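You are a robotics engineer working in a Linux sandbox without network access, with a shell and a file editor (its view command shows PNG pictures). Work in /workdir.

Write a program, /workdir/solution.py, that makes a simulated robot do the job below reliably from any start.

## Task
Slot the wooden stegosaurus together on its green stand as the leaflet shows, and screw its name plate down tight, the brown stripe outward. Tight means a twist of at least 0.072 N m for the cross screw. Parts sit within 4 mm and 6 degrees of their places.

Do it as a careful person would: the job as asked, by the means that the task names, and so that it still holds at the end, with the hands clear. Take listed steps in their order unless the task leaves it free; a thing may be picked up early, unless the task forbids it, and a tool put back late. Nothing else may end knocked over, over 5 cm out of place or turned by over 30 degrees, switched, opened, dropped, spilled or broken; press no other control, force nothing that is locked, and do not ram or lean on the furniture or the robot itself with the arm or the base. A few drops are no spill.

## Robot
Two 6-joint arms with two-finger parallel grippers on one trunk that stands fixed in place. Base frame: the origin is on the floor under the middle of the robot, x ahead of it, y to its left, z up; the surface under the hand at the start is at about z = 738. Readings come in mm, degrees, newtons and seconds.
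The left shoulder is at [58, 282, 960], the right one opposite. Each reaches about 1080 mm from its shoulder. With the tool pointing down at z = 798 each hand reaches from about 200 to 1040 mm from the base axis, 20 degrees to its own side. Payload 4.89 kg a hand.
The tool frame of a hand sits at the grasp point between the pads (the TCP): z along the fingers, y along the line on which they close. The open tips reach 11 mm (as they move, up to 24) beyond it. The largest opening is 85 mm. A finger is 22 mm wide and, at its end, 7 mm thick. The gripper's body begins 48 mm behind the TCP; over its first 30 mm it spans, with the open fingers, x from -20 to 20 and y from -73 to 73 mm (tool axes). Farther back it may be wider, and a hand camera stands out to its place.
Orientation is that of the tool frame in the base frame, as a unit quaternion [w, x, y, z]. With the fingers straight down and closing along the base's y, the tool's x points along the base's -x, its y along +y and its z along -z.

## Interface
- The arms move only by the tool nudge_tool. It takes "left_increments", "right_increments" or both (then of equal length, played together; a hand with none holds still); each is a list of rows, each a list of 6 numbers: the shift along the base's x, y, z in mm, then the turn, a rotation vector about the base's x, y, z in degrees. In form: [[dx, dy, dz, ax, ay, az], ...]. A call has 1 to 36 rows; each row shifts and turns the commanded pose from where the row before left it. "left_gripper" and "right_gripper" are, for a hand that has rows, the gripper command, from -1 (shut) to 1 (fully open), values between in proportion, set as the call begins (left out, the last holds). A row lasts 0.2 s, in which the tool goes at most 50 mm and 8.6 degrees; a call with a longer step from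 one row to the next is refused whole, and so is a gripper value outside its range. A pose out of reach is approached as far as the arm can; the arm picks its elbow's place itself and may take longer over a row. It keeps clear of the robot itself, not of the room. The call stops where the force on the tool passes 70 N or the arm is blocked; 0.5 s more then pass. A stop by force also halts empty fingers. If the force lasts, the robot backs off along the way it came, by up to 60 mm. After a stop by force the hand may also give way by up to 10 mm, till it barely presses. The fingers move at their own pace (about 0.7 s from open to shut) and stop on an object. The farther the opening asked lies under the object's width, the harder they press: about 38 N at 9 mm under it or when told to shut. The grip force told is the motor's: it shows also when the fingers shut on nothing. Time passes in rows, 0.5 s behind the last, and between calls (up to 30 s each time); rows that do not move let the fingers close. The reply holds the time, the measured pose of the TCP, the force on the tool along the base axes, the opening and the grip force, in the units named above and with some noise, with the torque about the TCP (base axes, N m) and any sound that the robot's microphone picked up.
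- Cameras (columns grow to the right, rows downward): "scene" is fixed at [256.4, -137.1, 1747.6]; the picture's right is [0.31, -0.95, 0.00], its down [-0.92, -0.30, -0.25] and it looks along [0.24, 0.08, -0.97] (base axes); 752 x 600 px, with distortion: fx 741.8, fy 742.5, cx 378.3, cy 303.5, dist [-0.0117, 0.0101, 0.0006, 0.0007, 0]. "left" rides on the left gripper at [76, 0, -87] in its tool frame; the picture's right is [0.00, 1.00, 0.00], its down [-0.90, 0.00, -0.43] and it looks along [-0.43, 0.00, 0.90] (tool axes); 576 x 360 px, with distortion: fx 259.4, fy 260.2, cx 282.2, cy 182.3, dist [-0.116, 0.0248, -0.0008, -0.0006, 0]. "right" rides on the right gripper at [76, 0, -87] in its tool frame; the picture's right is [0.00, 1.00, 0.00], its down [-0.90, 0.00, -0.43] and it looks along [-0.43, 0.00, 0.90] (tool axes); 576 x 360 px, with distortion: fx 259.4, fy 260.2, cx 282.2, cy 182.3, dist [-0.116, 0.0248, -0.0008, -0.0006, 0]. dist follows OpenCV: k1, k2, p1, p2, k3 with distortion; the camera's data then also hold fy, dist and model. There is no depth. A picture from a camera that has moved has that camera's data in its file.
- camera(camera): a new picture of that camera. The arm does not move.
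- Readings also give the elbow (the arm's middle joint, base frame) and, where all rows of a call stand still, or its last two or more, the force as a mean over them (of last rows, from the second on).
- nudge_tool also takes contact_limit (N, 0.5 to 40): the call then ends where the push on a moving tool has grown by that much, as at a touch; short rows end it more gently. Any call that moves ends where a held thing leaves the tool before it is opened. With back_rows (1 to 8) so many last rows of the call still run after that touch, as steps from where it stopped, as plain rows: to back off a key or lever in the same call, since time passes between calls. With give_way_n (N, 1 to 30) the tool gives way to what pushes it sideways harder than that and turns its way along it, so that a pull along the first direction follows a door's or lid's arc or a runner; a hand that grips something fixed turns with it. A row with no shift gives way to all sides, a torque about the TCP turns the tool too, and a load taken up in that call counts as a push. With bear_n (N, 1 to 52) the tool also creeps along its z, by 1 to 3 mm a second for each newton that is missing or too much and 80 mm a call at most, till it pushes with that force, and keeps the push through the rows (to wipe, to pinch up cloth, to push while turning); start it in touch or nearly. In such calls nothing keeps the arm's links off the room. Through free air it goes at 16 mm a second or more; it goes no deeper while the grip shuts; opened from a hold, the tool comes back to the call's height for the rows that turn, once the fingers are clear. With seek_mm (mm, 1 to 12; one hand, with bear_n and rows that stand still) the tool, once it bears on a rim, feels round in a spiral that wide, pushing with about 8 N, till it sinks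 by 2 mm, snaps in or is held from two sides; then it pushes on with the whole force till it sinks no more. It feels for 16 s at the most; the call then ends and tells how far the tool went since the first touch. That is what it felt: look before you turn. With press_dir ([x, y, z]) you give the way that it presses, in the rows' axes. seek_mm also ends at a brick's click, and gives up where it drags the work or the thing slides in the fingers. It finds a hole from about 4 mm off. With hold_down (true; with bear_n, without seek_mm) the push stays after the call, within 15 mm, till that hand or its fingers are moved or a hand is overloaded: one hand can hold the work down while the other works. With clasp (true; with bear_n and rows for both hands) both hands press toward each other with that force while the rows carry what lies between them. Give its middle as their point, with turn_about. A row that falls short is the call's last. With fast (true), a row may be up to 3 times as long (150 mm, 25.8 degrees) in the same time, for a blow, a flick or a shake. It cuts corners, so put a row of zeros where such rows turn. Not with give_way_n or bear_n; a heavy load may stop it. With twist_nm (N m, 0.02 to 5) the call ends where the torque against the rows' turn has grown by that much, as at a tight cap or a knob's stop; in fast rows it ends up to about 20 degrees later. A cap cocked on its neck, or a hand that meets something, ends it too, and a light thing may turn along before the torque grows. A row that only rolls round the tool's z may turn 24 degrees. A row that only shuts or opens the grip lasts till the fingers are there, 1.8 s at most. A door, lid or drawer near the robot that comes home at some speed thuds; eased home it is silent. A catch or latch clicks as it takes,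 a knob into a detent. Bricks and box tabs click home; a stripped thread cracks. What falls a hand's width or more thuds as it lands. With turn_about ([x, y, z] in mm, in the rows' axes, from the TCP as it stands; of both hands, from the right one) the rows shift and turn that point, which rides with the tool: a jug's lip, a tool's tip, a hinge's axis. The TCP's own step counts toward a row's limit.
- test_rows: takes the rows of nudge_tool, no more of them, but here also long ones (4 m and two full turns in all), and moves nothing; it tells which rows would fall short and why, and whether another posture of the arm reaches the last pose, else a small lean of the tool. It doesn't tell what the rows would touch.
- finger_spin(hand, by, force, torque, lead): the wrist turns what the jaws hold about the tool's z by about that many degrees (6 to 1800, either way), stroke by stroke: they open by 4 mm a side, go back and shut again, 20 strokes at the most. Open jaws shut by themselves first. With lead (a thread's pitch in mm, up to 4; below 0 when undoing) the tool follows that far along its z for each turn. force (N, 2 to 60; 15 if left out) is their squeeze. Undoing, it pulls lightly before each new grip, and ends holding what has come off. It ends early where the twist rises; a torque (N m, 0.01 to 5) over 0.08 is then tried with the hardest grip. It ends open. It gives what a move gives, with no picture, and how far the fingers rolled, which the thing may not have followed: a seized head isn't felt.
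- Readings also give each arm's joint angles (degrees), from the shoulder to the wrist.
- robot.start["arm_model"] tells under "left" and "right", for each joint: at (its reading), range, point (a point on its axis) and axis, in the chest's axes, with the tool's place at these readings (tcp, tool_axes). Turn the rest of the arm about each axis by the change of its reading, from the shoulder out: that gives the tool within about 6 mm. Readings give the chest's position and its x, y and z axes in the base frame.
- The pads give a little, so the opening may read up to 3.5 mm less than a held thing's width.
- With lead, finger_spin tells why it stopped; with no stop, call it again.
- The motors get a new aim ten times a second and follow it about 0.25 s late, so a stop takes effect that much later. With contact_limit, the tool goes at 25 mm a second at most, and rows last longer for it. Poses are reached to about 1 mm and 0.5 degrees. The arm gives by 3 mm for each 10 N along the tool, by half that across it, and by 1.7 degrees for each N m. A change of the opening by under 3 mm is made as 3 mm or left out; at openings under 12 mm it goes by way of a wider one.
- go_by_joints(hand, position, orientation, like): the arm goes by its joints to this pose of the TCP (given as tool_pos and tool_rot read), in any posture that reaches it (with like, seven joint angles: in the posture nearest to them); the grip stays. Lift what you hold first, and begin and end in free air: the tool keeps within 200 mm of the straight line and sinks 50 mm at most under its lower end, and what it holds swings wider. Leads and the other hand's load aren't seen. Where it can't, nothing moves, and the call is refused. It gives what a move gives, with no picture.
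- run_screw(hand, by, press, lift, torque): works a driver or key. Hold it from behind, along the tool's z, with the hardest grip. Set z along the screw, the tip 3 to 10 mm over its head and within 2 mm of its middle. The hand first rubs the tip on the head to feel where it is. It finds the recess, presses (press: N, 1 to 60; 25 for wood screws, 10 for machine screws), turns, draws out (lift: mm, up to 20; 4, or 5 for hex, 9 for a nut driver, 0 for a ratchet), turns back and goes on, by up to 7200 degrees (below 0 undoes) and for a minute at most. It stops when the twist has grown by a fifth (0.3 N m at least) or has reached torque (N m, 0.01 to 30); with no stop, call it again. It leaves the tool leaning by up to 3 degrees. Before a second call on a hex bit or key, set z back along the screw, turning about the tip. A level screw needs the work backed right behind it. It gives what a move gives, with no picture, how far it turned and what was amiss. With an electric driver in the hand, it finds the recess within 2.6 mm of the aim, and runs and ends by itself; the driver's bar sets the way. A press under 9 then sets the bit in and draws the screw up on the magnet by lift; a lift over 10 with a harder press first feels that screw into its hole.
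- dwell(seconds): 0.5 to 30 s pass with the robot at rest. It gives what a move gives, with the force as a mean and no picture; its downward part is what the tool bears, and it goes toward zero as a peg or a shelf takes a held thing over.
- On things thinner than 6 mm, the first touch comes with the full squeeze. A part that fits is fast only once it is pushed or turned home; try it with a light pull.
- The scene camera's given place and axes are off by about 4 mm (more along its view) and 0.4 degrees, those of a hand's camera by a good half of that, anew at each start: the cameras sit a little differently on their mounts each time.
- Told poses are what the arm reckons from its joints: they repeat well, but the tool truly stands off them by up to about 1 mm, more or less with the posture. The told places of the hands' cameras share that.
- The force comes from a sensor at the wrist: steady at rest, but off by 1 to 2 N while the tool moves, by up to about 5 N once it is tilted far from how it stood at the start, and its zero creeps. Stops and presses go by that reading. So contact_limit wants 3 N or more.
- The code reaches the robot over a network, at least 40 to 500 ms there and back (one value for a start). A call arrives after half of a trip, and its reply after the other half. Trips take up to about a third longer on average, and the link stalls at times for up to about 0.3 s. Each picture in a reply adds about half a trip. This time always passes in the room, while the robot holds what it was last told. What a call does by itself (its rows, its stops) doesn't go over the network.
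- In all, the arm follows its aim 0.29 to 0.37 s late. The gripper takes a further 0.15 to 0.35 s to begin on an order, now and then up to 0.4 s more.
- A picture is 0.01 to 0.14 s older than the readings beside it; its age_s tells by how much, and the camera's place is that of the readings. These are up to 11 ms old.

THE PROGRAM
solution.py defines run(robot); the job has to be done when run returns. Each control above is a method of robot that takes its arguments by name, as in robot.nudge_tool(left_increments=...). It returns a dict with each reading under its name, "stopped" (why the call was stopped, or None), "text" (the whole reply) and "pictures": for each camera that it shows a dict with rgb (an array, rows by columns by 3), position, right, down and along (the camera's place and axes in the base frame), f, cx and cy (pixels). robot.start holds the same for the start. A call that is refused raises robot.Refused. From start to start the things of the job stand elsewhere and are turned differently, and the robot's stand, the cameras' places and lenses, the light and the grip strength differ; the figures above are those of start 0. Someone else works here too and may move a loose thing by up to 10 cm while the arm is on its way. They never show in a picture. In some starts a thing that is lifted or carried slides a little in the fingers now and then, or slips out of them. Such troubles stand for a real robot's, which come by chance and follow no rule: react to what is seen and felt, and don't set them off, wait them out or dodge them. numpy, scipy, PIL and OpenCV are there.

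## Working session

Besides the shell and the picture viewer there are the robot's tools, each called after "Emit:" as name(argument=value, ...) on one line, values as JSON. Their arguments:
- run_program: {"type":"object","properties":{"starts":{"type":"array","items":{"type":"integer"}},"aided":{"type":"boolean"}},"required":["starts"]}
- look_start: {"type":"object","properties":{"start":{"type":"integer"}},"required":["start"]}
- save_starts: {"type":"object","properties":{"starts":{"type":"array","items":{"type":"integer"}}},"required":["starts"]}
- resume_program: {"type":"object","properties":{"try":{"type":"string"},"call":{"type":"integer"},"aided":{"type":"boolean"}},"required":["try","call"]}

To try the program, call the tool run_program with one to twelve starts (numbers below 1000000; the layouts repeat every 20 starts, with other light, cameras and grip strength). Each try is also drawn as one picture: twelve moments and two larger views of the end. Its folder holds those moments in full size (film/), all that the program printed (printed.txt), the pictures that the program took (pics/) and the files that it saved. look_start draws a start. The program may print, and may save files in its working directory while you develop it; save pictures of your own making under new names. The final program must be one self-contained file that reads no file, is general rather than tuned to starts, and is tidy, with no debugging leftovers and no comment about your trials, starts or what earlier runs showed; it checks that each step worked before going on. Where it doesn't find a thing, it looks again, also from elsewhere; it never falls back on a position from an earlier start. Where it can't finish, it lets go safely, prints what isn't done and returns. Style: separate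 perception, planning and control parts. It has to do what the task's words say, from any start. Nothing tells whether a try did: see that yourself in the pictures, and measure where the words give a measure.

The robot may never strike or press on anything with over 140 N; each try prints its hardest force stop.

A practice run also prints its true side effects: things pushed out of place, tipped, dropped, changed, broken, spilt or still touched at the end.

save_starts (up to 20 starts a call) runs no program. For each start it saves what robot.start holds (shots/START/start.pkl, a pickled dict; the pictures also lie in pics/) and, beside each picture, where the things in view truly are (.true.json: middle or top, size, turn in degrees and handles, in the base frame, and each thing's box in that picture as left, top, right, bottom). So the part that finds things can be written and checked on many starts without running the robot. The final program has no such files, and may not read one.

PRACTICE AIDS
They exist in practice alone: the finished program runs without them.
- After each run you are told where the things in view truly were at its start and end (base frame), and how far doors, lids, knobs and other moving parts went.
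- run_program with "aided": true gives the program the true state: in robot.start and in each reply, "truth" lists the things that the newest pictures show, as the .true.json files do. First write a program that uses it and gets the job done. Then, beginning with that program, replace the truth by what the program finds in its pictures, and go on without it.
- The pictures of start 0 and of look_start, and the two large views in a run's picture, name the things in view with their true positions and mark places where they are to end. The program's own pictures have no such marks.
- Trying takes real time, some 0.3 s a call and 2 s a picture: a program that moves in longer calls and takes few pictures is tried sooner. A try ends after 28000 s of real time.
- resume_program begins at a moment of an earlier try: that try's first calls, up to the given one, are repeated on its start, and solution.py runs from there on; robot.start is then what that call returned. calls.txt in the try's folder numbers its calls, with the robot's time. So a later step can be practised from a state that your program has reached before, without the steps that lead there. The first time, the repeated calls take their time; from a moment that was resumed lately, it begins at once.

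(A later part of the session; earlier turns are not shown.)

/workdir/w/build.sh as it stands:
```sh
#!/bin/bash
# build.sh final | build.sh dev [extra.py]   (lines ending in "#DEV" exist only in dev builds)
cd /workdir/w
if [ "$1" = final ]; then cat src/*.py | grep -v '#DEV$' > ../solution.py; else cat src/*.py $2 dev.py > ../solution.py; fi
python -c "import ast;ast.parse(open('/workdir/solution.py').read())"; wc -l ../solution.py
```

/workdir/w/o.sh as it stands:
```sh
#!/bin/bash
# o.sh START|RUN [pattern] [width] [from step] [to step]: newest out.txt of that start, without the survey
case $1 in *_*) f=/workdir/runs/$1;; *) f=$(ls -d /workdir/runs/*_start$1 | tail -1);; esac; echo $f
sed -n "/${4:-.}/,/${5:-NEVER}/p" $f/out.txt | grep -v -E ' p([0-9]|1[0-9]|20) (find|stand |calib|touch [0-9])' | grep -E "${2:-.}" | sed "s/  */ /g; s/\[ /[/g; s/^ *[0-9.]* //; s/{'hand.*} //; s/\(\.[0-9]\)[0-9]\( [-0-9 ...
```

Emit:
run_program(starts=[131,132,133,134,135,136], aided=true)

```text
start 131: the program ran to its end; ended at 1873 s after 670 calls; force stops 0; side effects: none; picture: runs/062_start131/film.png
truly, at the start (base frame, mm): dinosaur stand middle [545.0, 57.0, 742.0], turned -92.0 degrees; short leg frame middle [631.0, -206.0, 780.0], turned -13.0 degrees; tall leg frame middle [625.0, 280.0, 789.0], turned 14.0 degrees; red rib middle [536.0, 258.0, 777.0], turned 14.0 degrees; orange rib middle [586.0, -195.0, 787.0], turned -13.0 degrees; yellow rib middle [581.0, 269.0, 783.0], turned 14.0 degrees; blue rib middle [491.0, 247.0, 770.0], turned 14.0 degrees; tail spike piece middle [541.0, -185.0, 762.0], turned -13.0 degrees; dinosaur backbone middle [681.0, -52.0, 786.0], turned -85.0 degrees; dinosaur head middle [427.0, 202.0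, 746.0], turned 106.0 degrees; name plate middle [418.0, -53.0, 756.0], turned -83.0 degrees; cross screw middle [693.0, 152.0, 738.0], turned 131.0 degrees; cross screw middle [356.0, 1.0, 738.0], turned -169.0 degrees; purple two-by-two brick middle [582.0, 511.0, 746.0], turned -86.0 degrees; white two-by-three brick middle [503.0, 485.0, 746.0], turned -89.0 degrees; red round brick middle [586.0, 449.0, 746.0], turned 90.0 degrees
truly, at the end (base frame, mm): dinosaur stand middle [538.0, 45.0, 742.0], turned -92.0 degrees; short leg frame middle [559.0, 109.0, 780.0], turned -93.0 degrees; tall leg frame middle [554.0, -19.0, 789.0], turned 88.0 degrees; red rib middle [558.0, 77.0, 840.0], turned 88.0 degrees; orange rib middle [557.0, 45.0, 847.0], turned -92.0 degrees; yellow rib middle [556.0, 13.0, 848.0], turned 87.0 degrees; blue rib middle [553.0, -51.0, 832.0], turned -93.0 degrees; tail spike piece middle [551.0, -84.0, 828.0], turned -93.0 degrees; dinosaur backbone middle [556.0, 32.0, 822.0], turned -93.0 degrees; dinosaur head middle [563.0, 185.0, 823.0], turned -93.0 degrees; name plate middle [494.0, 47.0, 752.0], turned -93.0 degrees; cross screw middle [493.0, 9.0, 750.0], turned 34.0 degrees; cross screw middle [496.0, 85.0, 750.0], turned -32.0 degrees; white two-by-three brick middle [503.0, 485.0, 746.0], turned -89.0 degrees; pink two-by-three brick middle [434.0, 558.0, 746.0], turned -88.0 degrees; corrugated card middle [528.0, -492.0, 748.0], turned -88.0 degrees
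All done.

start 132: the program ran to its end; ended at 1602 s after 532 calls; force stops 0; side effects: none; picture: runs/062_start132/film.png
truly, at the start (base frame, mm): dinosaur stand middle [720.0, 34.0, 754.0], turned -88.0 degrees; short leg frame middle [805.0, -225.0, 792.0], turned 1.0 degrees; tall leg frame middle [860.0, 289.0, 800.0], turned -5.0 degrees; red rib middle [768.0, 297.0, 789.0], turned -5.0 degrees; orange rib middle [759.0, -226.0, 799.0], turned 1.0 degrees; yellow rib middle [814.0, 293.0, 794.0], turned -5.0 degrees; blue rib middle [722.0, 301.0, 782.0], turned -5.0 degrees; tail spike piece middle [713.0, -227.0, 774.0], turned 1.0 degrees; dinosaur backbone middle [873.0, 8.0, 798.0], turned -97.0 degrees; dinosaur head middle [724.0, 183.0, 757.0], turned 105.0 degrees; name plate middle [585.0, 41.0, 768.0], turned -101.0 degrees; cross screw middle [700.0, -110.0, 749.0], turned 58.0 degrees; cross screw middle [602.0, -278.0, 749.0], turned -165.0 degrees; stubby screwdriver middle [545.0, -159.0, 798.0], turned 75.0 degrees; white two-by-three brick middle [732.0, 520.0, 758.0], turned -95.0 degrees; slotted stand middle [791.0, 295.0, 753.0], turned -95.0 degrees
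truly, at the end (base frame, mm): dinosaur stand middle [713.0, 31.0, 754.0], turned -89.0 degrees; short leg frame middle [731.0, 96.0, 792.0], turned -89.0 degrees; tall leg frame middle [733.0, -32.0, 800.0], turned -89.0 degrees; red rib middle [732.0, 65.0, 852.0], turned -89.0 degrees; orange rib middle [732.0, 33.0, 859.0], turned -90.0 degrees; yellow rib middle [732.0, 0.0, 859.0], turned -89.0 degrees; blue rib middle [733.0, -63.0, 844.0], turned -89.0 degrees; tail spike piece middle [734.0, -98.0, 840.0], turned -90.0 degrees; dinosaur backbone middle [732.0, 19.0, 834.0], turned -89.0 degrees; dinosaur head middle [730.0, 172.0, 835.0], turned -89.0 degrees; name plate middle [670.0, 31.0, 764.0], turned -89.0 degrees; cross screw middle [669.0, 69.0, 762.0], turned -13.0 degrees; cross screw middle [670.0, -7.0, 762.0], turned -79.0 degrees; corrugated card middle [660.0, -455.0, 760.0], turned -94.0 degrees; pink two-by-three brick middle [671.0, 599.0, 758.0], turned -94.0 degrees; stubby screwdriver middle [546.0, -159.0, 798.0], turned 84.0 degrees
All done.

start 133: the program ran to its end; ended at 1640 s after 563 calls; force stops 0; side effects: none; picture: runs/062_start133/film.png
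truly, at the start (base frame, mm): dinosaur stand middle [490.0, -222.0, 741.0], turned -109.0 degrees; short leg frame middle [505.0, -477.0, 779.0], turned -45.0 degrees; tall leg frame middle [576.0, -30.0, 788.0], turned -22.0 degrees; red rib middle [490.0, 4.0, 776.0], turned -22.0 degrees; orange rib middle [472.0, -445.0, 786.0], turned -45.0 degrees; yellow rib middle [533.0, -13.0, 782.0], turned -22.0 degrees; blue rib middle [447.0, 21.0, 769.0], turned -22.0 degrees; tail spike piece middle [440.0, -413.0, 761.0], turned -45.0 degrees; dinosaur backbone middle [612.0, -256.0, 785.0], turned -101.0 degrees; dinosaur head middle [575.0, 129.0, 745.0], turned 24.0 degrees; name plate middle [362.0, -40.0, 755.0], turned -104.0 degrees; cross screw middle [499.0, 81.0, 737.0], turned -1.0 degrees; cross screw middle [698.0, -269.0, 737.0], turned -118.0 degrees; red round brick middle [619.0, 210.0, 745.0], turned 79.0 degrees; slotted stand middle [511.0, -5.0, 740.0], turned -112.0 degrees; white two-by-three brick middle [545.0, 263.0, 745.0], turned -101.0 degrees
truly, at the end (base frame, mm): dinosaur stand middle [477.0, -236.0, 741.0], turned -110.0 degrees; short leg frame middle [517.0, -182.0, 779.0], turned -110.0 degrees; tall leg frame middle [472.0, -302.0, 788.0], turned -110.0 degrees; red rib middle [506.0, -212.0, 839.0], turned -110.0 degrees; orange rib middle [495.0, -242.0, 846.0], turned -110.0 degrees; yellow rib middle [484.0, -272.0, 847.0], turned -110.0 degrees; blue rib middle [462.0, -332.0, 831.0], turned -110.0 degrees; tail spike piece middle [450.0, -364.0, 828.0], turned -110.0 degrees; dinosaur backbone middle [490.0, -255.0, 821.0], turned -110.0 degrees; dinosaur head middle [543.0, -111.0, 822.0], turned -110.0 degrees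; name plate middle [436.0, -222.0, 751.0], turned -111.0 degrees; cross screw middle [449.0, -186.0, 749.0], turned 13.0 degrees; cross screw middle [423.0, -257.0, 749.0], turned -66.0 degrees; slotted stand middle [472.0, -445.0, 740.0], turned -135.0 degrees; pink two-by-three brick middle [492.0, 348.0, 745.0], turned -100.0 degrees; stubby screwdriver middle [312.0, -239.0, 786.0], turned 85.0 degrees
All done.

start 134: the program ran to its end; ended at 1689 s after 620 calls; force stops 0; side effects: none; picture: runs/062_start134/film.png
truly, at the start (base frame, mm): dinosaur stand middle [663.0, -4.0, 739.0], turned -72.0 degrees; short leg frame middle [710.0, -285.0, 777.0], turned -11.0 degrees; tall leg frame middle [640.0, 215.0, 786.0], turned -8.0 degrees; red rib middle [549.0, 228.0, 774.0], turned -8.0 degrees; orange rib middle [665.0, -276.0, 784.0], turned -11.0 degrees; yellow rib middle [595.0, 222.0, 780.0], turned -8.0 degrees; blue rib middle [504.0, 234.0, 767.0], turned -8.0 degrees; tail spike piece middle [620.0, -267.0, 759.0], turned -11.0 degrees; dinosaur backbone middle [793.0, -32.0, 783.0], turned -79.0 degrees; dinosaur head middle [452.0, 126.0, 743.0], turned 43.0 degrees; name plate middle [535.0, 21.0, 753.0], turned -88.0 degrees; cross screw middle [703.0, -371.0, 735.0], turned -178.0 degrees; cross screw middle [825.0, -200.0, 735.0], turned 33.0 degrees; stubby screwdriver middle [544.0, -182.0, 784.0], turned 89.0 degrees; fittings stand middle [540.0, -75.0, 749.0], turned -88.0 degrees; slotted stand middle [665.0, -276.0, 738.0], turned -101.0 degrees
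truly, at the end (base frame, mm): dinosaur stand middle [653.0, -14.0, 739.0], turned -69.0 degrees; short leg frame middle [649.0, 52.0, 777.0], turned -69.0 degrees; tall leg frame middle [694.0, -68.0, 786.0], turned -69.0 degrees; red rib middle [660.0, 22.0, 838.0], turned -70.0 degrees; orange rib middle [671.0, -8.0, 844.0], turned -70.0 degrees; yellow rib middle [683.0, -38.0, 845.0], turned -69.0 degrees; blue rib middle [705.0, -98.0, 830.0], turned -69.0 degrees; tail spike piece middle [717.0, -130.0, 826.0], turned -69.0 degrees; dinosaur backbone middle [676.0, -21.0, 819.0], turned -70.0 degrees; dinosaur head middle [622.0, 123.0, 820.0], turned -70.0 degrees; name plate middle [614.0, -29.0, 749.0], turned -70.0 degrees; cross screw middle [626.0, -65.0, 747.0], turned -43.0 degrees; cross screw middle [600.0, 6.0, 747.0], turned -70.0 degrees; pink two-by-three brick middle [472.0, 493.0, 743.0], turned -79.0 degrees; yellow two-by-three building plate middle [538.0, 509.0, 737.0], turned -78.0 degrees; white two-by-three brick middle [551.0, 431.0, 743.0], turned -81.0 degrees
All done.

start 135: the program ran to its end; ended at 1707 s after 592 calls; force stops 0; side effects: none; picture: runs/062_start135/film.png
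truly, at the start (base frame, mm): dinosaur stand middle [738.0, -29.0, 756.0], turned -74.0 degrees; short leg frame middle [957.0, -284.0, 794.0], turned -11.0 degrees; tall leg frame middle [736.0, 256.0, 803.0], turned 34.0 degrees; red rib middle [660.0, 205.0, 791.0], turned 34.0 degrees; orange rib middle [912.0, -275.0, 801.0], turned -11.0 degrees; yellow rib middle [698.0, 230.0, 797.0], turned 34.0 degrees; blue rib middle [622.0, 179.0, 784.0], turned 34.0 degrees; tail spike piece middle [867.0, -266.0, 776.0], turned -11.0 degrees; dinosaur backbone middle [896.0, -21.0, 800.0], turned -84.0 degrees; dinosaur head middle [819.0, 280.0, 760.0], turned 168.0 degrees; name plate middle [576.0, 35.0, 770.0], turned -70.0 degrees; cross screw middle [743.0, -260.0, 752.0], turned 7.0 degrees; cross screw middle [646.0, -297.0, 752.0], turned -33.0 degrees; stubby screwdriver middle [645.0, -156.0, 801.0], turned 106.0 degrees; white two-by-three brick middle [625.0, 417.0, 760.0], turned -79.0 degrees; pink two-by-three brick middle [544.0, 476.0, 760.0], turned -77.0 degrees
truly, at the end (base frame, mm): dinosaur stand middle [734.0, -38.0, 756.0], turned -75.0 degrees; short leg frame middle [736.0, 29.0, 794.0], turned -75.0 degrees; tall leg frame middle [768.0, -95.0, 803.0], turned 105.0 degrees; red rib middle [744.0, -2.0, 854.0], turned 105.0 degrees; orange rib middle [753.0, -33.0, 861.0], turned -76.0 degrees; yellow rib middle [760.0, -64.0, 862.0], turned 104.0 degrees; blue rib middle [776.0, -126.0, 846.0], turned -76.0 degrees; tail spike piece middle [785.0, -159.0, 842.0], turned -75.0 degrees; dinosaur backbone middle [755.0, -46.0, 836.0], turned -76.0 degrees; dinosaur head middle [717.0, 102.0, 837.0], turned -75.0 degrees; name plate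 middle [693.0, -49.0, 766.0], turned -75.0 degrees; cross screw middle [682.0, -12.0, 764.0], turned -139.0 degrees; cross screw middle [702.0, -86.0, 764.0], turned 19.0 degrees; pink two-by-three brick middle [544.0, 476.0, 760.0], turned -77.0 degrees; yellow two-by-three building plate middle [608.0, 494.0, 754.0], turned -77.0 degrees; white two-by-three brick middle [625.0, 417.0, 760.0], turned -79.0 degrees
All done.

start 136: the program ran to its end; ended at 1796 s after 673 calls; force stops 0; side effects: none; picture: runs/062_start136/film.png
truly, at the start (base frame, mm): dinosaur stand middle [730.0, 23.0, 740.0], turned -86.0 degrees; short leg frame middle [840.0, -157.0, 778.0], turned 44.0 degrees; tall leg frame middle [660.0, 293.0, 787.0], turned 27.0 degrees; red rib middle [579.0, 251.0, 775.0], turned 27.0 degrees; orange rib middle [807.0, -189.0, 785.0], turned 44.0 degrees; yellow rib middle [619.0, 272.0, 781.0], turned 27.0 degrees; blue rib middle [538.0, 230.0, 768.0], turned 27.0 degrees; tail spike piece middle [773.0, -221.0, 760.0], turned 44.0 degrees; dinosaur backbone middle [846.0, 46.0, 784.0], turned -76.0 degrees; dinosaur head middle [702.0, 183.0, 744.0], turned 172.0 degrees; name plate middle [601.0, -13.0, 754.0], turned -88.0 degrees; cross screw middle [578.0, 142.0, 736.0], turned -160.0 degrees; cross screw middle [637.0, -276.0, 736.0], turned -127.0 degrees; stubby screwdriver middle [606.0, -217.0, 785.0], turned 88.0 degrees; slotted stand middle [599.0, 262.0, 739.0], turned -63.0 degrees; fittings stand middle [604.0, -109.0, 750.0], turned -88.0 degrees
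truly, at the end (base frame, mm): dinosaur stand middle [726.0, 11.0, 740.0], turned -83.0 degrees; short leg frame middle [738.0, 76.0, 778.0], turned 97.0 degrees; tall leg frame middle [753.0, -51.0, 787.0], turned 97.0 degrees; red rib middle [742.0, 45.0, 838.0], turned 95.0 degrees; orange rib middle [746.0, 13.0, 845.0], turned 97.0 degrees; yellow rib middle [750.0, -19.0, 846.0], turned 97.0 degrees; blue rib middle [757.0, -82.0, 830.0], turned -83.0 degrees; tail spike piece middle [761.0, -116.0, 828.0], turned 97.0 degrees; dinosaur backbone middle [747.0, 0.0, 820.0], turned -83.0 degrees; dinosaur head middle [729.0, 151.0, 821.0], turned -83.0 degrees; name plate middle [684.0, 5.0, 750.0], turned -83.0 degrees; cross screw middle [679.0, 43.0, 748.0], turned 35.0 degrees; cross screw middle [688.0, -32.0, 748.0], turned -1.0 degrees; pink two-by-three brick middle [499.0, 554.0, 744.0], turned -76.0 degrees; white two-by-three brick middle [581.0, 496.0, 744.0], turned -78.0 degrees; yellow two-by-three building plate middle [563.0, 573.0, 738.0], turned -75.0 degrees
All done.
```

```bash
cd /workdir/runs; for s in 131 132 133 134 135 136; do echo "== $s $(grep -E ' touch [0-9]' 062_start$s/out.txt | awk '{printf "%.1f %s; ", $5-$6, $7}')"; grep -E "TROUBLE|from under|drag|any hold" 062_start$s/out.txt | cut -c1-130; done; cd ../w; ./o.sh 136 "tail spikes|spike" 150 "STEP fit tail" | tail -12
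```

```text
== 131 -1.7 True; -0.6 True; 
1535.5 c532 p135 TROUBLE the head isn't where it was 
== 132 -1.2 True; -0.5 True; 
1502.8 c501 p130 from under [ 2.6  14.77 25.  ]
== 133 0.2 True; 1.5 True; 
 359.2 c136 p37 TROUBLE the screw 2 isn't where it was 
== 134 -0.5 True; -1.3 True; 
== 135 1.0 True; -0.9 True; 
 243.0 c103 p31 TROUBLE the screw 1 isn't where it was 
 447.4 c163 p44 TROUBLE the screw 2 isn't where it was 
== 136 -0.2 True; 1.4 True; 
/workdir/runs/062_start136
c492 p130 STEP fit tail spikes
c492 p130 plan tail spikes right [0.0 0.0 47.4 | 180.0 0.0 90.0] 0.00
c495 p131 hover tail spikes 0.66 [773.3 -221.1 735.4 | -0.0 -0.0 41.9] [-0.2 0.6 0.0 | -0.0 -0.0 -0.9]
c498 p131 grasp tail spikes 5.3 5.00 [-0.3 -1.2 1.9]
c534 p139 bear tail spikes right [0.2 -0.8 43.2 | 179.4 2.0 90.0] [0.4 0.1 -18.4] [-1.1 -2.4 12. ]
c541 p142 seated tail spikes 0.59 [-0.4 -0.0 1.0 | 1.9 -0.9 0.9] backbone 0.49 [0.6 -0.3 0.0 | -1.0 -0.1 0.3]
c672 p158 inspected tail spikes 0.64 [-0.2 0.0 1.4 | 1.4 -0.1 -0.1]
c672 p158 STEP check tail spikes
```

```bash
cd /workdir/w; ./build.sh final; cp -r src src_063; cp ../solution.py final_063.py; md5sum ../solution.py
```

```text
3319 ../solution.py
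123f11f76c3f97f06fa173954f015257  ../solution.py
```

Emit:
run_program(starts=[137,138,139,140,141,142])

```text
start 137: the program ran to its end; ended at 1969 s after 657 calls; force stops 0; side effects: none; picture: runs/063_start137/film.png
truly, at the start (base frame, mm): dinosaur stand middle [495.0, -214.0, 740.0], turned -96.0 degrees; short leg frame middle [528.0, -425.0, 778.0], turned -17.0 degrees; tall leg frame middle [690.0, 32.0, 786.0], turned -13.0 degrees; red rib middle [600.0, 52.0, 775.0], turned -13.0 degrees; orange rib middle [484.0, -412.0, 785.0], turned -17.0 degrees; yellow rib middle [645.0, 42.0, 780.0], turned -13.0 degrees; blue rib middle [555.0, 62.0, 768.0], turned -13.0 degrees; tail spike piece middle [440.0, -398.0, 760.0], turned -17.0 degrees; dinosaur backbone middle [655.0, -235.0, 784.0], turned -87.0 degrees; dinosaur head middle [556.0, 182.0, 743.0], turned 89.0 degrees; name plate middle [387.0, -38.0, 754.0], turned -92.0 degrees; cross screw middle [471.0, -503.0, 735.0], turned -136.0 degrees; cross screw middle [656.0, -441.0, 735.0], turned -36.0 degrees; stegosaurus leaflet middle [843.0, -274.0, 864.0], turned -110.0 degrees; slotted stand middle [622.0, 47.0, 739.0], turned -103.0 degrees; backbone rest middle [655.0, -221.0, 762.0], turned -87.0 degrees
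truly, at the end (base frame, mm): dinosaur stand middle [484.0, -222.0, 740.0], turned -100.0 degrees; short leg frame middle [513.0, -162.0, 778.0], turned 80.0 degrees; tall leg frame middle [491.0, -288.0, 786.0], turned -100.0 degrees; red rib middle [508.0, -193.0, 838.0], turned -101.0 degrees; orange rib middle [503.0, -224.0, 845.0], turned 80.0 degrees; yellow rib middle [497.0, -256.0, 845.0], turned -100.0 degrees; blue rib middle [486.0, -319.0, 830.0], turned -100.0 degrees; tail spike piece middle [480.0, -352.0, 827.0], turned 80.0 degrees; dinosaur backbone middle [500.0, -238.0, 820.0], turned -100.0 degrees; dinosaur head middle [527.0, -87.0, 821.0], turned -100.0 degrees; name plate middle [442.0, -215.0, 750.0], turned -100.0 degrees; cross screw middle [448.0, -177.0, 748.0], turned -72.0 degrees; cross screw middle [435.0, -252.0, 748.0], turned -52.0 degrees; slotted stand middle [484.0, -411.0, 739.0], turned -107.0 degrees; pink two-by-three brick middle [518.0, 374.0, 743.0], turned -98.0 degrees; stubby screwdriver middle [377.0, -245.0, 784.0], turned 93.0 degrees
All done.

start 138: the program ran to its end; ended at 2378 s after 751 calls; force stops 0; side effects: none; picture: runs/063_start138/film.png
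truly, at the start (base frame, mm): dinosaur stand middle [442.0, -148.0, 748.0], turned -90.0 degrees; short leg frame middle [527.0, -443.0, 786.0], turned -32.0 degrees; tall leg frame middle [463.0, 70.0, 794.0], turned 0.0 degrees; red rib middle [371.0, 70.0, 783.0], turned 0.0 degrees; orange rib middle [488.0, -419.0, 793.0], turned -32.0 degrees; yellow rib middle [417.0, 70.0, 788.0], turned 0.0 degrees; blue rib middle [325.0, 70.0, 776.0], turned 0.0 degrees; tail spike piece middle [448.0, -395.0, 768.0], turned -32.0 degrees; dinosaur backbone middle [581.0, -86.0, 792.0], turned -91.0 degrees; dinosaur head middle [252.0, -47.0, 751.0], turned -14.0 degrees; name plate middle [271.0, -147.0, 762.0], turned -79.0 degrees; cross screw middle [318.0, -57.0, 743.0], turned 99.0 degrees; cross screw middle [364.0, -463.0, 743.0], turned -57.0 degrees; stegosaurus leaflet middle [760.0, -43.0, 872.0], turned -81.0 degrees; slotted stand middle [488.0, -419.0, 747.0], turned -122.0 degrees; ladybird board middle [595.0, -640.0, 756.0], turned -88.0 degrees
truly, at the end (base frame, mm): dinosaur stand middle [438.0, -143.0, 748.0], turned -93.0 degrees; short leg frame middle [460.0, -80.0, 786.0], turned -93.0 degrees; tall leg frame middle [454.0, -208.0, 794.0], turned -93.0 degrees; red rib middle [458.0, -112.0, 846.0], turned -93.0 degrees; orange rib middle [457.0, -144.0, 853.0], turned -93.0 degrees; yellow rib middle [455.0, -176.0, 853.0], turned -92.0 degrees; blue rib middle [452.0, -240.0, 838.0], turned -93.0 degrees; tail spike piece middle [451.0, -274.0, 834.0], turned -93.0 degrees; dinosaur backbone middle [456.0, -158.0, 828.0], turned -93.0 degrees; dinosaur head middle [463.0, -5.0, 829.0], turned -93.0 degrees; name plate middle [395.0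, -141.0, 758.0], turned -93.0 degrees; cross screw middle [397.0, -103.0, 756.0], turned -55.0 degrees; cross screw middle [393.0, -179.0, 756.0], turned -74.0 degrees; stubby screwdriver middle [310.0, -346.0, 792.0], turned 122.0 degrees; yellow two-by-two sloped brick middle [472.0, 421.0, 751.0], turned 89.0 degrees; yellow two-by-three building plate middle [392.0, 410.0, 745.0], turned -87.0 degrees
All done.

start 139: the program ran to its end; ended at 2308 s after 804 calls; force stops 0; side effects: none; picture: runs/063_start139/film.png
truly, at the start (base frame, mm): dinosaur stand middle [774.0, -10.0, 750.0], turned -73.0 degrees; short leg frame middle [927.0, -226.0, 788.0], turned 8.0 degrees; tall leg frame middle [933.0, 263.0, 797.0], turned 21.0 degrees; red rib middle [848.0, 229.0, 785.0], turned 21.0 degrees; orange rib middle [881.0, -232.0, 795.0], turned 8.0 degrees; yellow rib middle [891.0, 246.0, 791.0], turned 21.0 degrees; blue rib middle [805.0, 212.0, 778.0], turned 21.0 degrees; tail spike piece middle [835.0, -239.0, 770.0], turned 8.0 degrees; dinosaur backbone middle [920.0, -13.0, 794.0], turned -98.0 degrees; dinosaur head middle [629.0, 192.0, 754.0], turned -12.0 degrees; name plate middle [644.0, 53.0, 764.0], turned -81.0 degrees; cross screw middle [593.0, -9.0, 746.0], turned 154.0 degrees; cross screw middle [650.0, -221.0, 746.0], turned -106.0 degrees; stubby screwdriver middle [675.0, -148.0, 795.0], turned 95.0 degrees; white two-by-three brick middle [690.0, 490.0, 754.0], turned -83.0 degrees; red round brick middle [777.0, 463.0, 754.0], turned 96.0 degrees
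truly, at the end (base frame, mm): dinosaur stand middle [774.0, -16.0, 750.0], turned -78.0 degrees; short leg frame middle [779.0, 51.0, 788.0], turned 102.0 degrees; tall leg frame middle [806.0, -74.0, 797.0], turned 102.0 degrees; red rib middle [786.0, 20.0, 848.0], turned 103.0 degrees; orange rib middle [793.0, -12.0, 855.0], turned 103.0 degrees; yellow rib middle [800.0, -43.0, 856.0], turned 102.0 degrees; blue rib middle [814.0, -105.0, 841.0], turned 102.0 degrees; tail spike piece middle [822.0, -138.0, 837.0], turned 102.0 degrees; dinosaur backbone middle [796.0, -25.0, 830.0], turned -77.0 degrees; dinosaur head middle [762.0, 125.0, 831.0], turned -77.0 degrees; name plate middle [732.0, -25.0, 760.0], turned -78.0 degrees; cross screw middle [724.0, 12.0, 758.0], turned -52.0 degrees; cross screw middle [740.0, -62.0, 758.0], turned -42.0 degrees; pink two-by-three brick middle [614.0, 555.0, 754.0], turned -82.0 degrees; white two-by-three brick middle [690.0, 490.0, 754.0], turned -83.0 degrees; yellow two-by-three building plate middle [680.0, 568.0, 748.0], turned -81.0 degrees
All done.

start 140: the program ran to its end; ended at 1751 s after 570 calls; force stops 0; side effects: none; picture: runs/063_start140/film.png
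truly, at the start (base frame, mm): dinosaur stand middle [522.0, -134.0, 746.0], turned -91.0 degrees; short leg frame middle [594.0, -404.0, 784.0], turned -22.0 degrees; tall leg frame middle [511.0, 207.0, 793.0], turned 43.0 degrees; red rib middle [444.0, 144.0, 781.0], turned 43.0 degrees; orange rib middle [551.0, -387.0, 791.0], turned -22.0 degrees; yellow rib middle [477.0, 175.0, 787.0], turned 43.0 degrees; blue rib middle [410.0, 112.0, 774.0], turned 43.0 degrees; tail spike piece middle [508.0, -370.0, 766.0], turned -22.0 degrees; dinosaur backbone middle [643.0, -106.0, 790.0], turned -81.0 degrees; dinosaur head middle [603.0, 96.0, 750.0], turned -165.0 degrees; name plate middle [378.0, -76.0, 760.0], turned -81.0 degrees; cross screw middle [322.0, -94.0, 742.0], turned -156.0 degrees; cross screw middle [325.0, -3.0, 742.0], turned 136.0 degrees; stubby screwdriver middle [410.0, -277.0, 790.0], turned 95.0 degrees; backbone rest middle [641.0, -92.0, 769.0], turned -81.0 degrees; fittings stand middle [393.0, -171.0, 756.0], turned -81.0 degrees
truly, at the end (base frame, mm): dinosaur stand middle [513.0, -143.0, 746.0], turned -91.0 degrees; short leg frame middle [533.0, -79.0, 784.0], turned -91.0 degrees; tall leg frame middle [532.0, -208.0, 793.0], turned 89.0 degrees; red rib middle [533.0, -112.0, 844.0], turned 89.0 degrees; orange rib middle [533.0, -144.0, 851.0], turned -91.0 degrees; yellow rib middle [532.0, -176.0, 852.0], turned 89.0 degrees; blue rib middle [531.0, -240.0, 836.0], turned -91.0 degrees; tail spike piece middle [531.0, -274.0, 833.0], turned -90.0 degrees; dinosaur backbone middle [532.0, -157.0, 826.0], turned -91.0 degrees; dinosaur head middle [535.0, -4.0, 827.0], turned -91.0 degrees; name plate middle [471.0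, -143.0, 756.0], turned -90.0 degrees; cross screw middle [470.0, -181.0, 754.0], turned -58.0 degrees; cross screw middle [471.0, -105.0, 754.0], turned -52.0 degrees; yellow two-by-two sloped brick middle [479.0, 469.0, 750.0], turned 96.0 degrees; yellow two-by-three building plate middle [401.0, 448.0, 744.0], turned -80.0 degrees; purple two-by-two brick middle [488.0, 405.0, 750.0], turned -79.0 degrees
All done.

start 141: the program ran to its end; ended at 2210 s after 724 calls; force stops 0; side effects: none; picture: runs/063_start141/film.png
truly, at the start (base frame, mm): dinosaur stand middle [545.0, 63.0, 756.0], turned -83.0 degrees; short leg frame middle [631.0, -146.0, 794.0], turned 14.0 degrees; tall leg frame middle [599.0, 319.0, 802.0], turned 4.0 degrees; red rib middle [507.0, 312.0, 791.0], turned 4.0 degrees; orange rib middle [586.0, -157.0, 801.0], turned 14.0 degrees; yellow rib middle [553.0, 316.0, 796.0], turned 4.0 degrees; blue rib middle [461.0, 309.0, 784.0], turned 4.0 degrees; tail spike piece middle [541.0, -168.0, 776.0], turned 14.0 degrees; dinosaur backbone middle [680.0, 134.0, 800.0], turned -84.0 degrees; dinosaur head middle [489.0, 221.0, 759.0], turned -4.0 degrees; name plate middle [406.0, 87.0, 770.0], turned -75.0 degrees; cross screw middle [631.0, 89.0, 751.0], turned 32.0 degrees; cross screw middle [750.0, 36.0, 751.0], turned 136.0 degrees; stubby screwdriver middle [459.0, -110.0, 800.0], turned 101.0 degrees; white two-by-three brick middle [453.0, 551.0, 759.0], turned -82.0 degrees; red round brick middle [540.0, 526.0, 759.0], turned 98.0 degrees
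truly, at the end (base frame, mm): dinosaur stand middle [538.0, 56.0, 756.0], turned -82.0 degrees; short leg frame middle [548.0, 122.0, 794.0], turned 98.0 degrees; tall leg frame middle [566.0, -5.0, 802.0], turned 98.0 degrees; red rib middle [552.0, 90.0, 854.0], turned 98.0 degrees; orange rib middle [557.0, 59.0, 860.0], turned 98.0 degrees; yellow rib middle [562.0, 27.0, 861.0], turned 98.0 degrees; blue rib middle [571.0, -36.0, 846.0], turned -82.0 degrees; tail spike piece middle [575.0, -70.0, 842.0], turned 99.0 degrees; dinosaur backbone middle [559.0, 45.0, 836.0], turned -82.0 degrees; dinosaur head middle [537.0, 197.0, 837.0], turned -82.0 degrees; name plate middle [496.0, 50.0, 766.0], turned -82.0 degrees; cross screw middle [501.0, 12.0, 764.0], turned 81.0 degrees; cross screw middle [490.0, 87.0, 764.0], turned -4.0 degrees; white two-by-three brick middle [453.0, 551.0, 759.0], turned -82.0 degrees; red round brick middle [540.0, 526.0, 759.0], turned 98.0 degrees; corrugated card middle [604.0, -414.0, 762.0], turned -80.0 degrees
All done.

start 142: the program ran to its end; ended at 2359 s after 736 calls; force stops 0; side effects: none; picture: runs/063_start142/film.png
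truly, at the start (base frame, mm): dinosaur stand middle [470.0, -174.0, 749.0], turned -86.0 degrees; short leg frame middle [497.0, -341.0, 787.0], turned -4.0 degrees; tall leg frame middle [509.0, 91.0, 795.0], turned -33.0 degrees; red rib middle [432.0, 141.0, 784.0], turned -33.0 degrees; orange rib middle [451.0, -338.0, 794.0], turned -4.0 degrees; yellow rib middle [470.0, 116.0, 789.0], turned -33.0 degrees; blue rib middle [393.0, 166.0, 777.0], turned -33.0 degrees; tail spike piece middle [405.0, -335.0, 769.0], turned -4.0 degrees; dinosaur backbone middle [634.0, -197.0, 793.0], turned -98.0 degrees; dinosaur head middle [579.0, -79.0, 752.0], turned -101.0 degrees; name plate middle [356.0, -174.0, 763.0], turned -94.0 degrees; cross screw middle [593.0, -36.0, 744.0], turned -62.0 degrees; cross screw middle [439.0, -41.0, 744.0], turned -60.0 degrees; stegosaurus leaflet middle [804.0, -148.0, 873.0], turned -88.0 degrees; backbone rest middle [636.0, -184.0, 771.0], turned -98.0 degrees; red round brick middle [557.0, 313.0, 752.0], turned 85.0 degrees
truly, at the end (base frame, mm): dinosaur stand middle [457.0, -186.0, 749.0], turned -88.0 degrees; short leg frame middle [474.0, -120.0, 787.0], turned -88.0 degrees; tall leg frame middle [479.0, -248.0, 795.0], turned -88.0 degrees; red rib middle [475.0, -152.0, 847.0], turned -88.0 degrees; orange rib middle [477.0, -184.0, 853.0], turned 92.0 degrees; yellow rib middle [478.0, -216.0, 854.0], turned -88.0 degrees; blue rib middle [481.0, -280.0, 839.0], turned -88.0 degrees; tail spike piece middle [418.0, -272.0, 759.0], turned -93.0 degrees; dinosaur backbone middle [477.0, -197.0, 829.0], turned -88.0 degrees; dinosaur head middle [579.0, -79.0, 752.0], turned -101.0 degrees; name plate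 middle [415.0, -188.0, 759.0], turned -88.0 degrees; cross screw middle [413.0, -150.0, 757.0], turned 27.0 degrees; cross screw middle [416.0, -226.0, 757.0], turned -62.0 degrees; pink two-by-three brick middle [416.0, 434.0, 752.0], turned -93.0 degrees; yellow two-by-three building plate middle [483.0, 435.0, 746.0], turned -92.0 degrees; stubby screwdriver middle [501.0, -375.0, 754.0], turned 87.0 degrees
Couldn't fit the tail spikes: no hand can take the tail spikes there.
Not done: fit tail spikes, fit head, check short legs, check tall legs, check backbone, check red rib, check orange rib, check yellow rib, check blue rib, check tail spikes, check head, straighten red rib, straighten orange rib, straighten yellow rib, straighten blue rib
```

```bash
cd /workdir; ls runs/063_start142 runs/063_start142/film; cat runs/063_start142/printed.txt; ls runs/063_start142/pics | wc -l; tail -60 runs/063_start142/calls.txt | cut -c1-220
```

```text
runs/063_start142:
calls.txt
film
film.png
pics
printed.txt
solution.py

runs/063_start142/film:
00_0s.png
01_53s.png
02_95s.png
03_189s.png
04_313s.png
05_455s.png
06_733s.png
07_998s.png
08_1260s.png
09_1635s.png
10_1940s.png
11_2359s.png
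Couldn't fit the tail spikes: no hand can take the tail spikes there.
Not done: fit tail spikes, fit head, check short legs, check tall legs, check backbone, check red rib, check orange rib, check yellow rib, check blue rib, check tail spikes, check head, straighten red rib, straighten orange rib, straighten yellow rib, straighten blue rib
482
677 2134.5 s nudge_tool
678 2139.4 s nudge_tool
679 2139.6 s camera
680 2140.0 s camera
681 2145.5 s nudge_tool
682 2145.7 s camera
683 2146.1 s camera
684 2148.1 s dwell
685 2149.7 s nudge_tool
686 2156.1 s nudge_tool
687 2159.2 s nudge_tool
688 2161.0 s nudge_tool
689 2163.0 s nudge_tool
690 2163.2 s camera
691 2163.6 s camera
692 2169.7 s nudge_tool
693 2173.7 s nudge_tool
694 2174.0 s camera
695 2175.8 s nudge_tool
696 2178.8 s nudge_tool
697 2180.4 s nudge_tool
698 2182.5 s nudge_tool
699 2184.1 s nudge_tool
700 2189.0 s nudge_tool
701 2194.3 s nudge_tool
702 2194.6 s camera
703 2194.9 s camera
704 2199.7 s nudge_tool
705 2199.9 s camera
706 2200.3 s camera
707 2202.9 s dwell
708 2203.2 s camera
709 2205.3 s nudge_tool
710 2207.8 s nudge_tool
711 2211.7 s nudge_tool
712 2214.9 s nudge_tool
713 2217.1 s nudge_tool
714 2217.3 s camera
715 2219.3 s nudge_tool
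716 2221.3 s nudge_tool
717 2223.1 s nudge_tool
718 2225.2 s nudge_tool
719 2231.4 s nudge_tool
720 2234.4 s nudge_tool
721 2236.3 s nudge_tool
722 2238.3 s nudge_tool
723 2241.1 s nudge_tool
724 2243.2 s nudge_tool
725 2247.2 s nudge_tool
726 2247.5 s camera
727 2247.8 s camera
728 2248.2 s camera
729 2262.7 s nudge_tool
730 2276.7 s nudge_tool
731 2290.2 s nudge_tool
732 2304.3 s nudge_tool
733 2319.1 s nudge_tool
734 2321.7 s nudge_tool
735 2356.1 s nudge_tool
736 2358.4 s nudge_tool
```

```bash
cd /workdir; wc -l w/src/*
```

```text
    16 w/src/00_head.py
   100 w/src/10_geom.py
   377 w/src/20_shapes.py
   274 w/src/30_vision.py
   571 w/src/35_search.py
    65 w/src/45_chain.py
   244 w/src/46_room.py
   423 w/src/47_plan.py
   258 w/src/50_control.py
   199 w/src/55_lookout.py
   221 w/src/60_job.py
   491 w/src/65_fitting.py
   136 w/src/70_run.py
  3375 total
```

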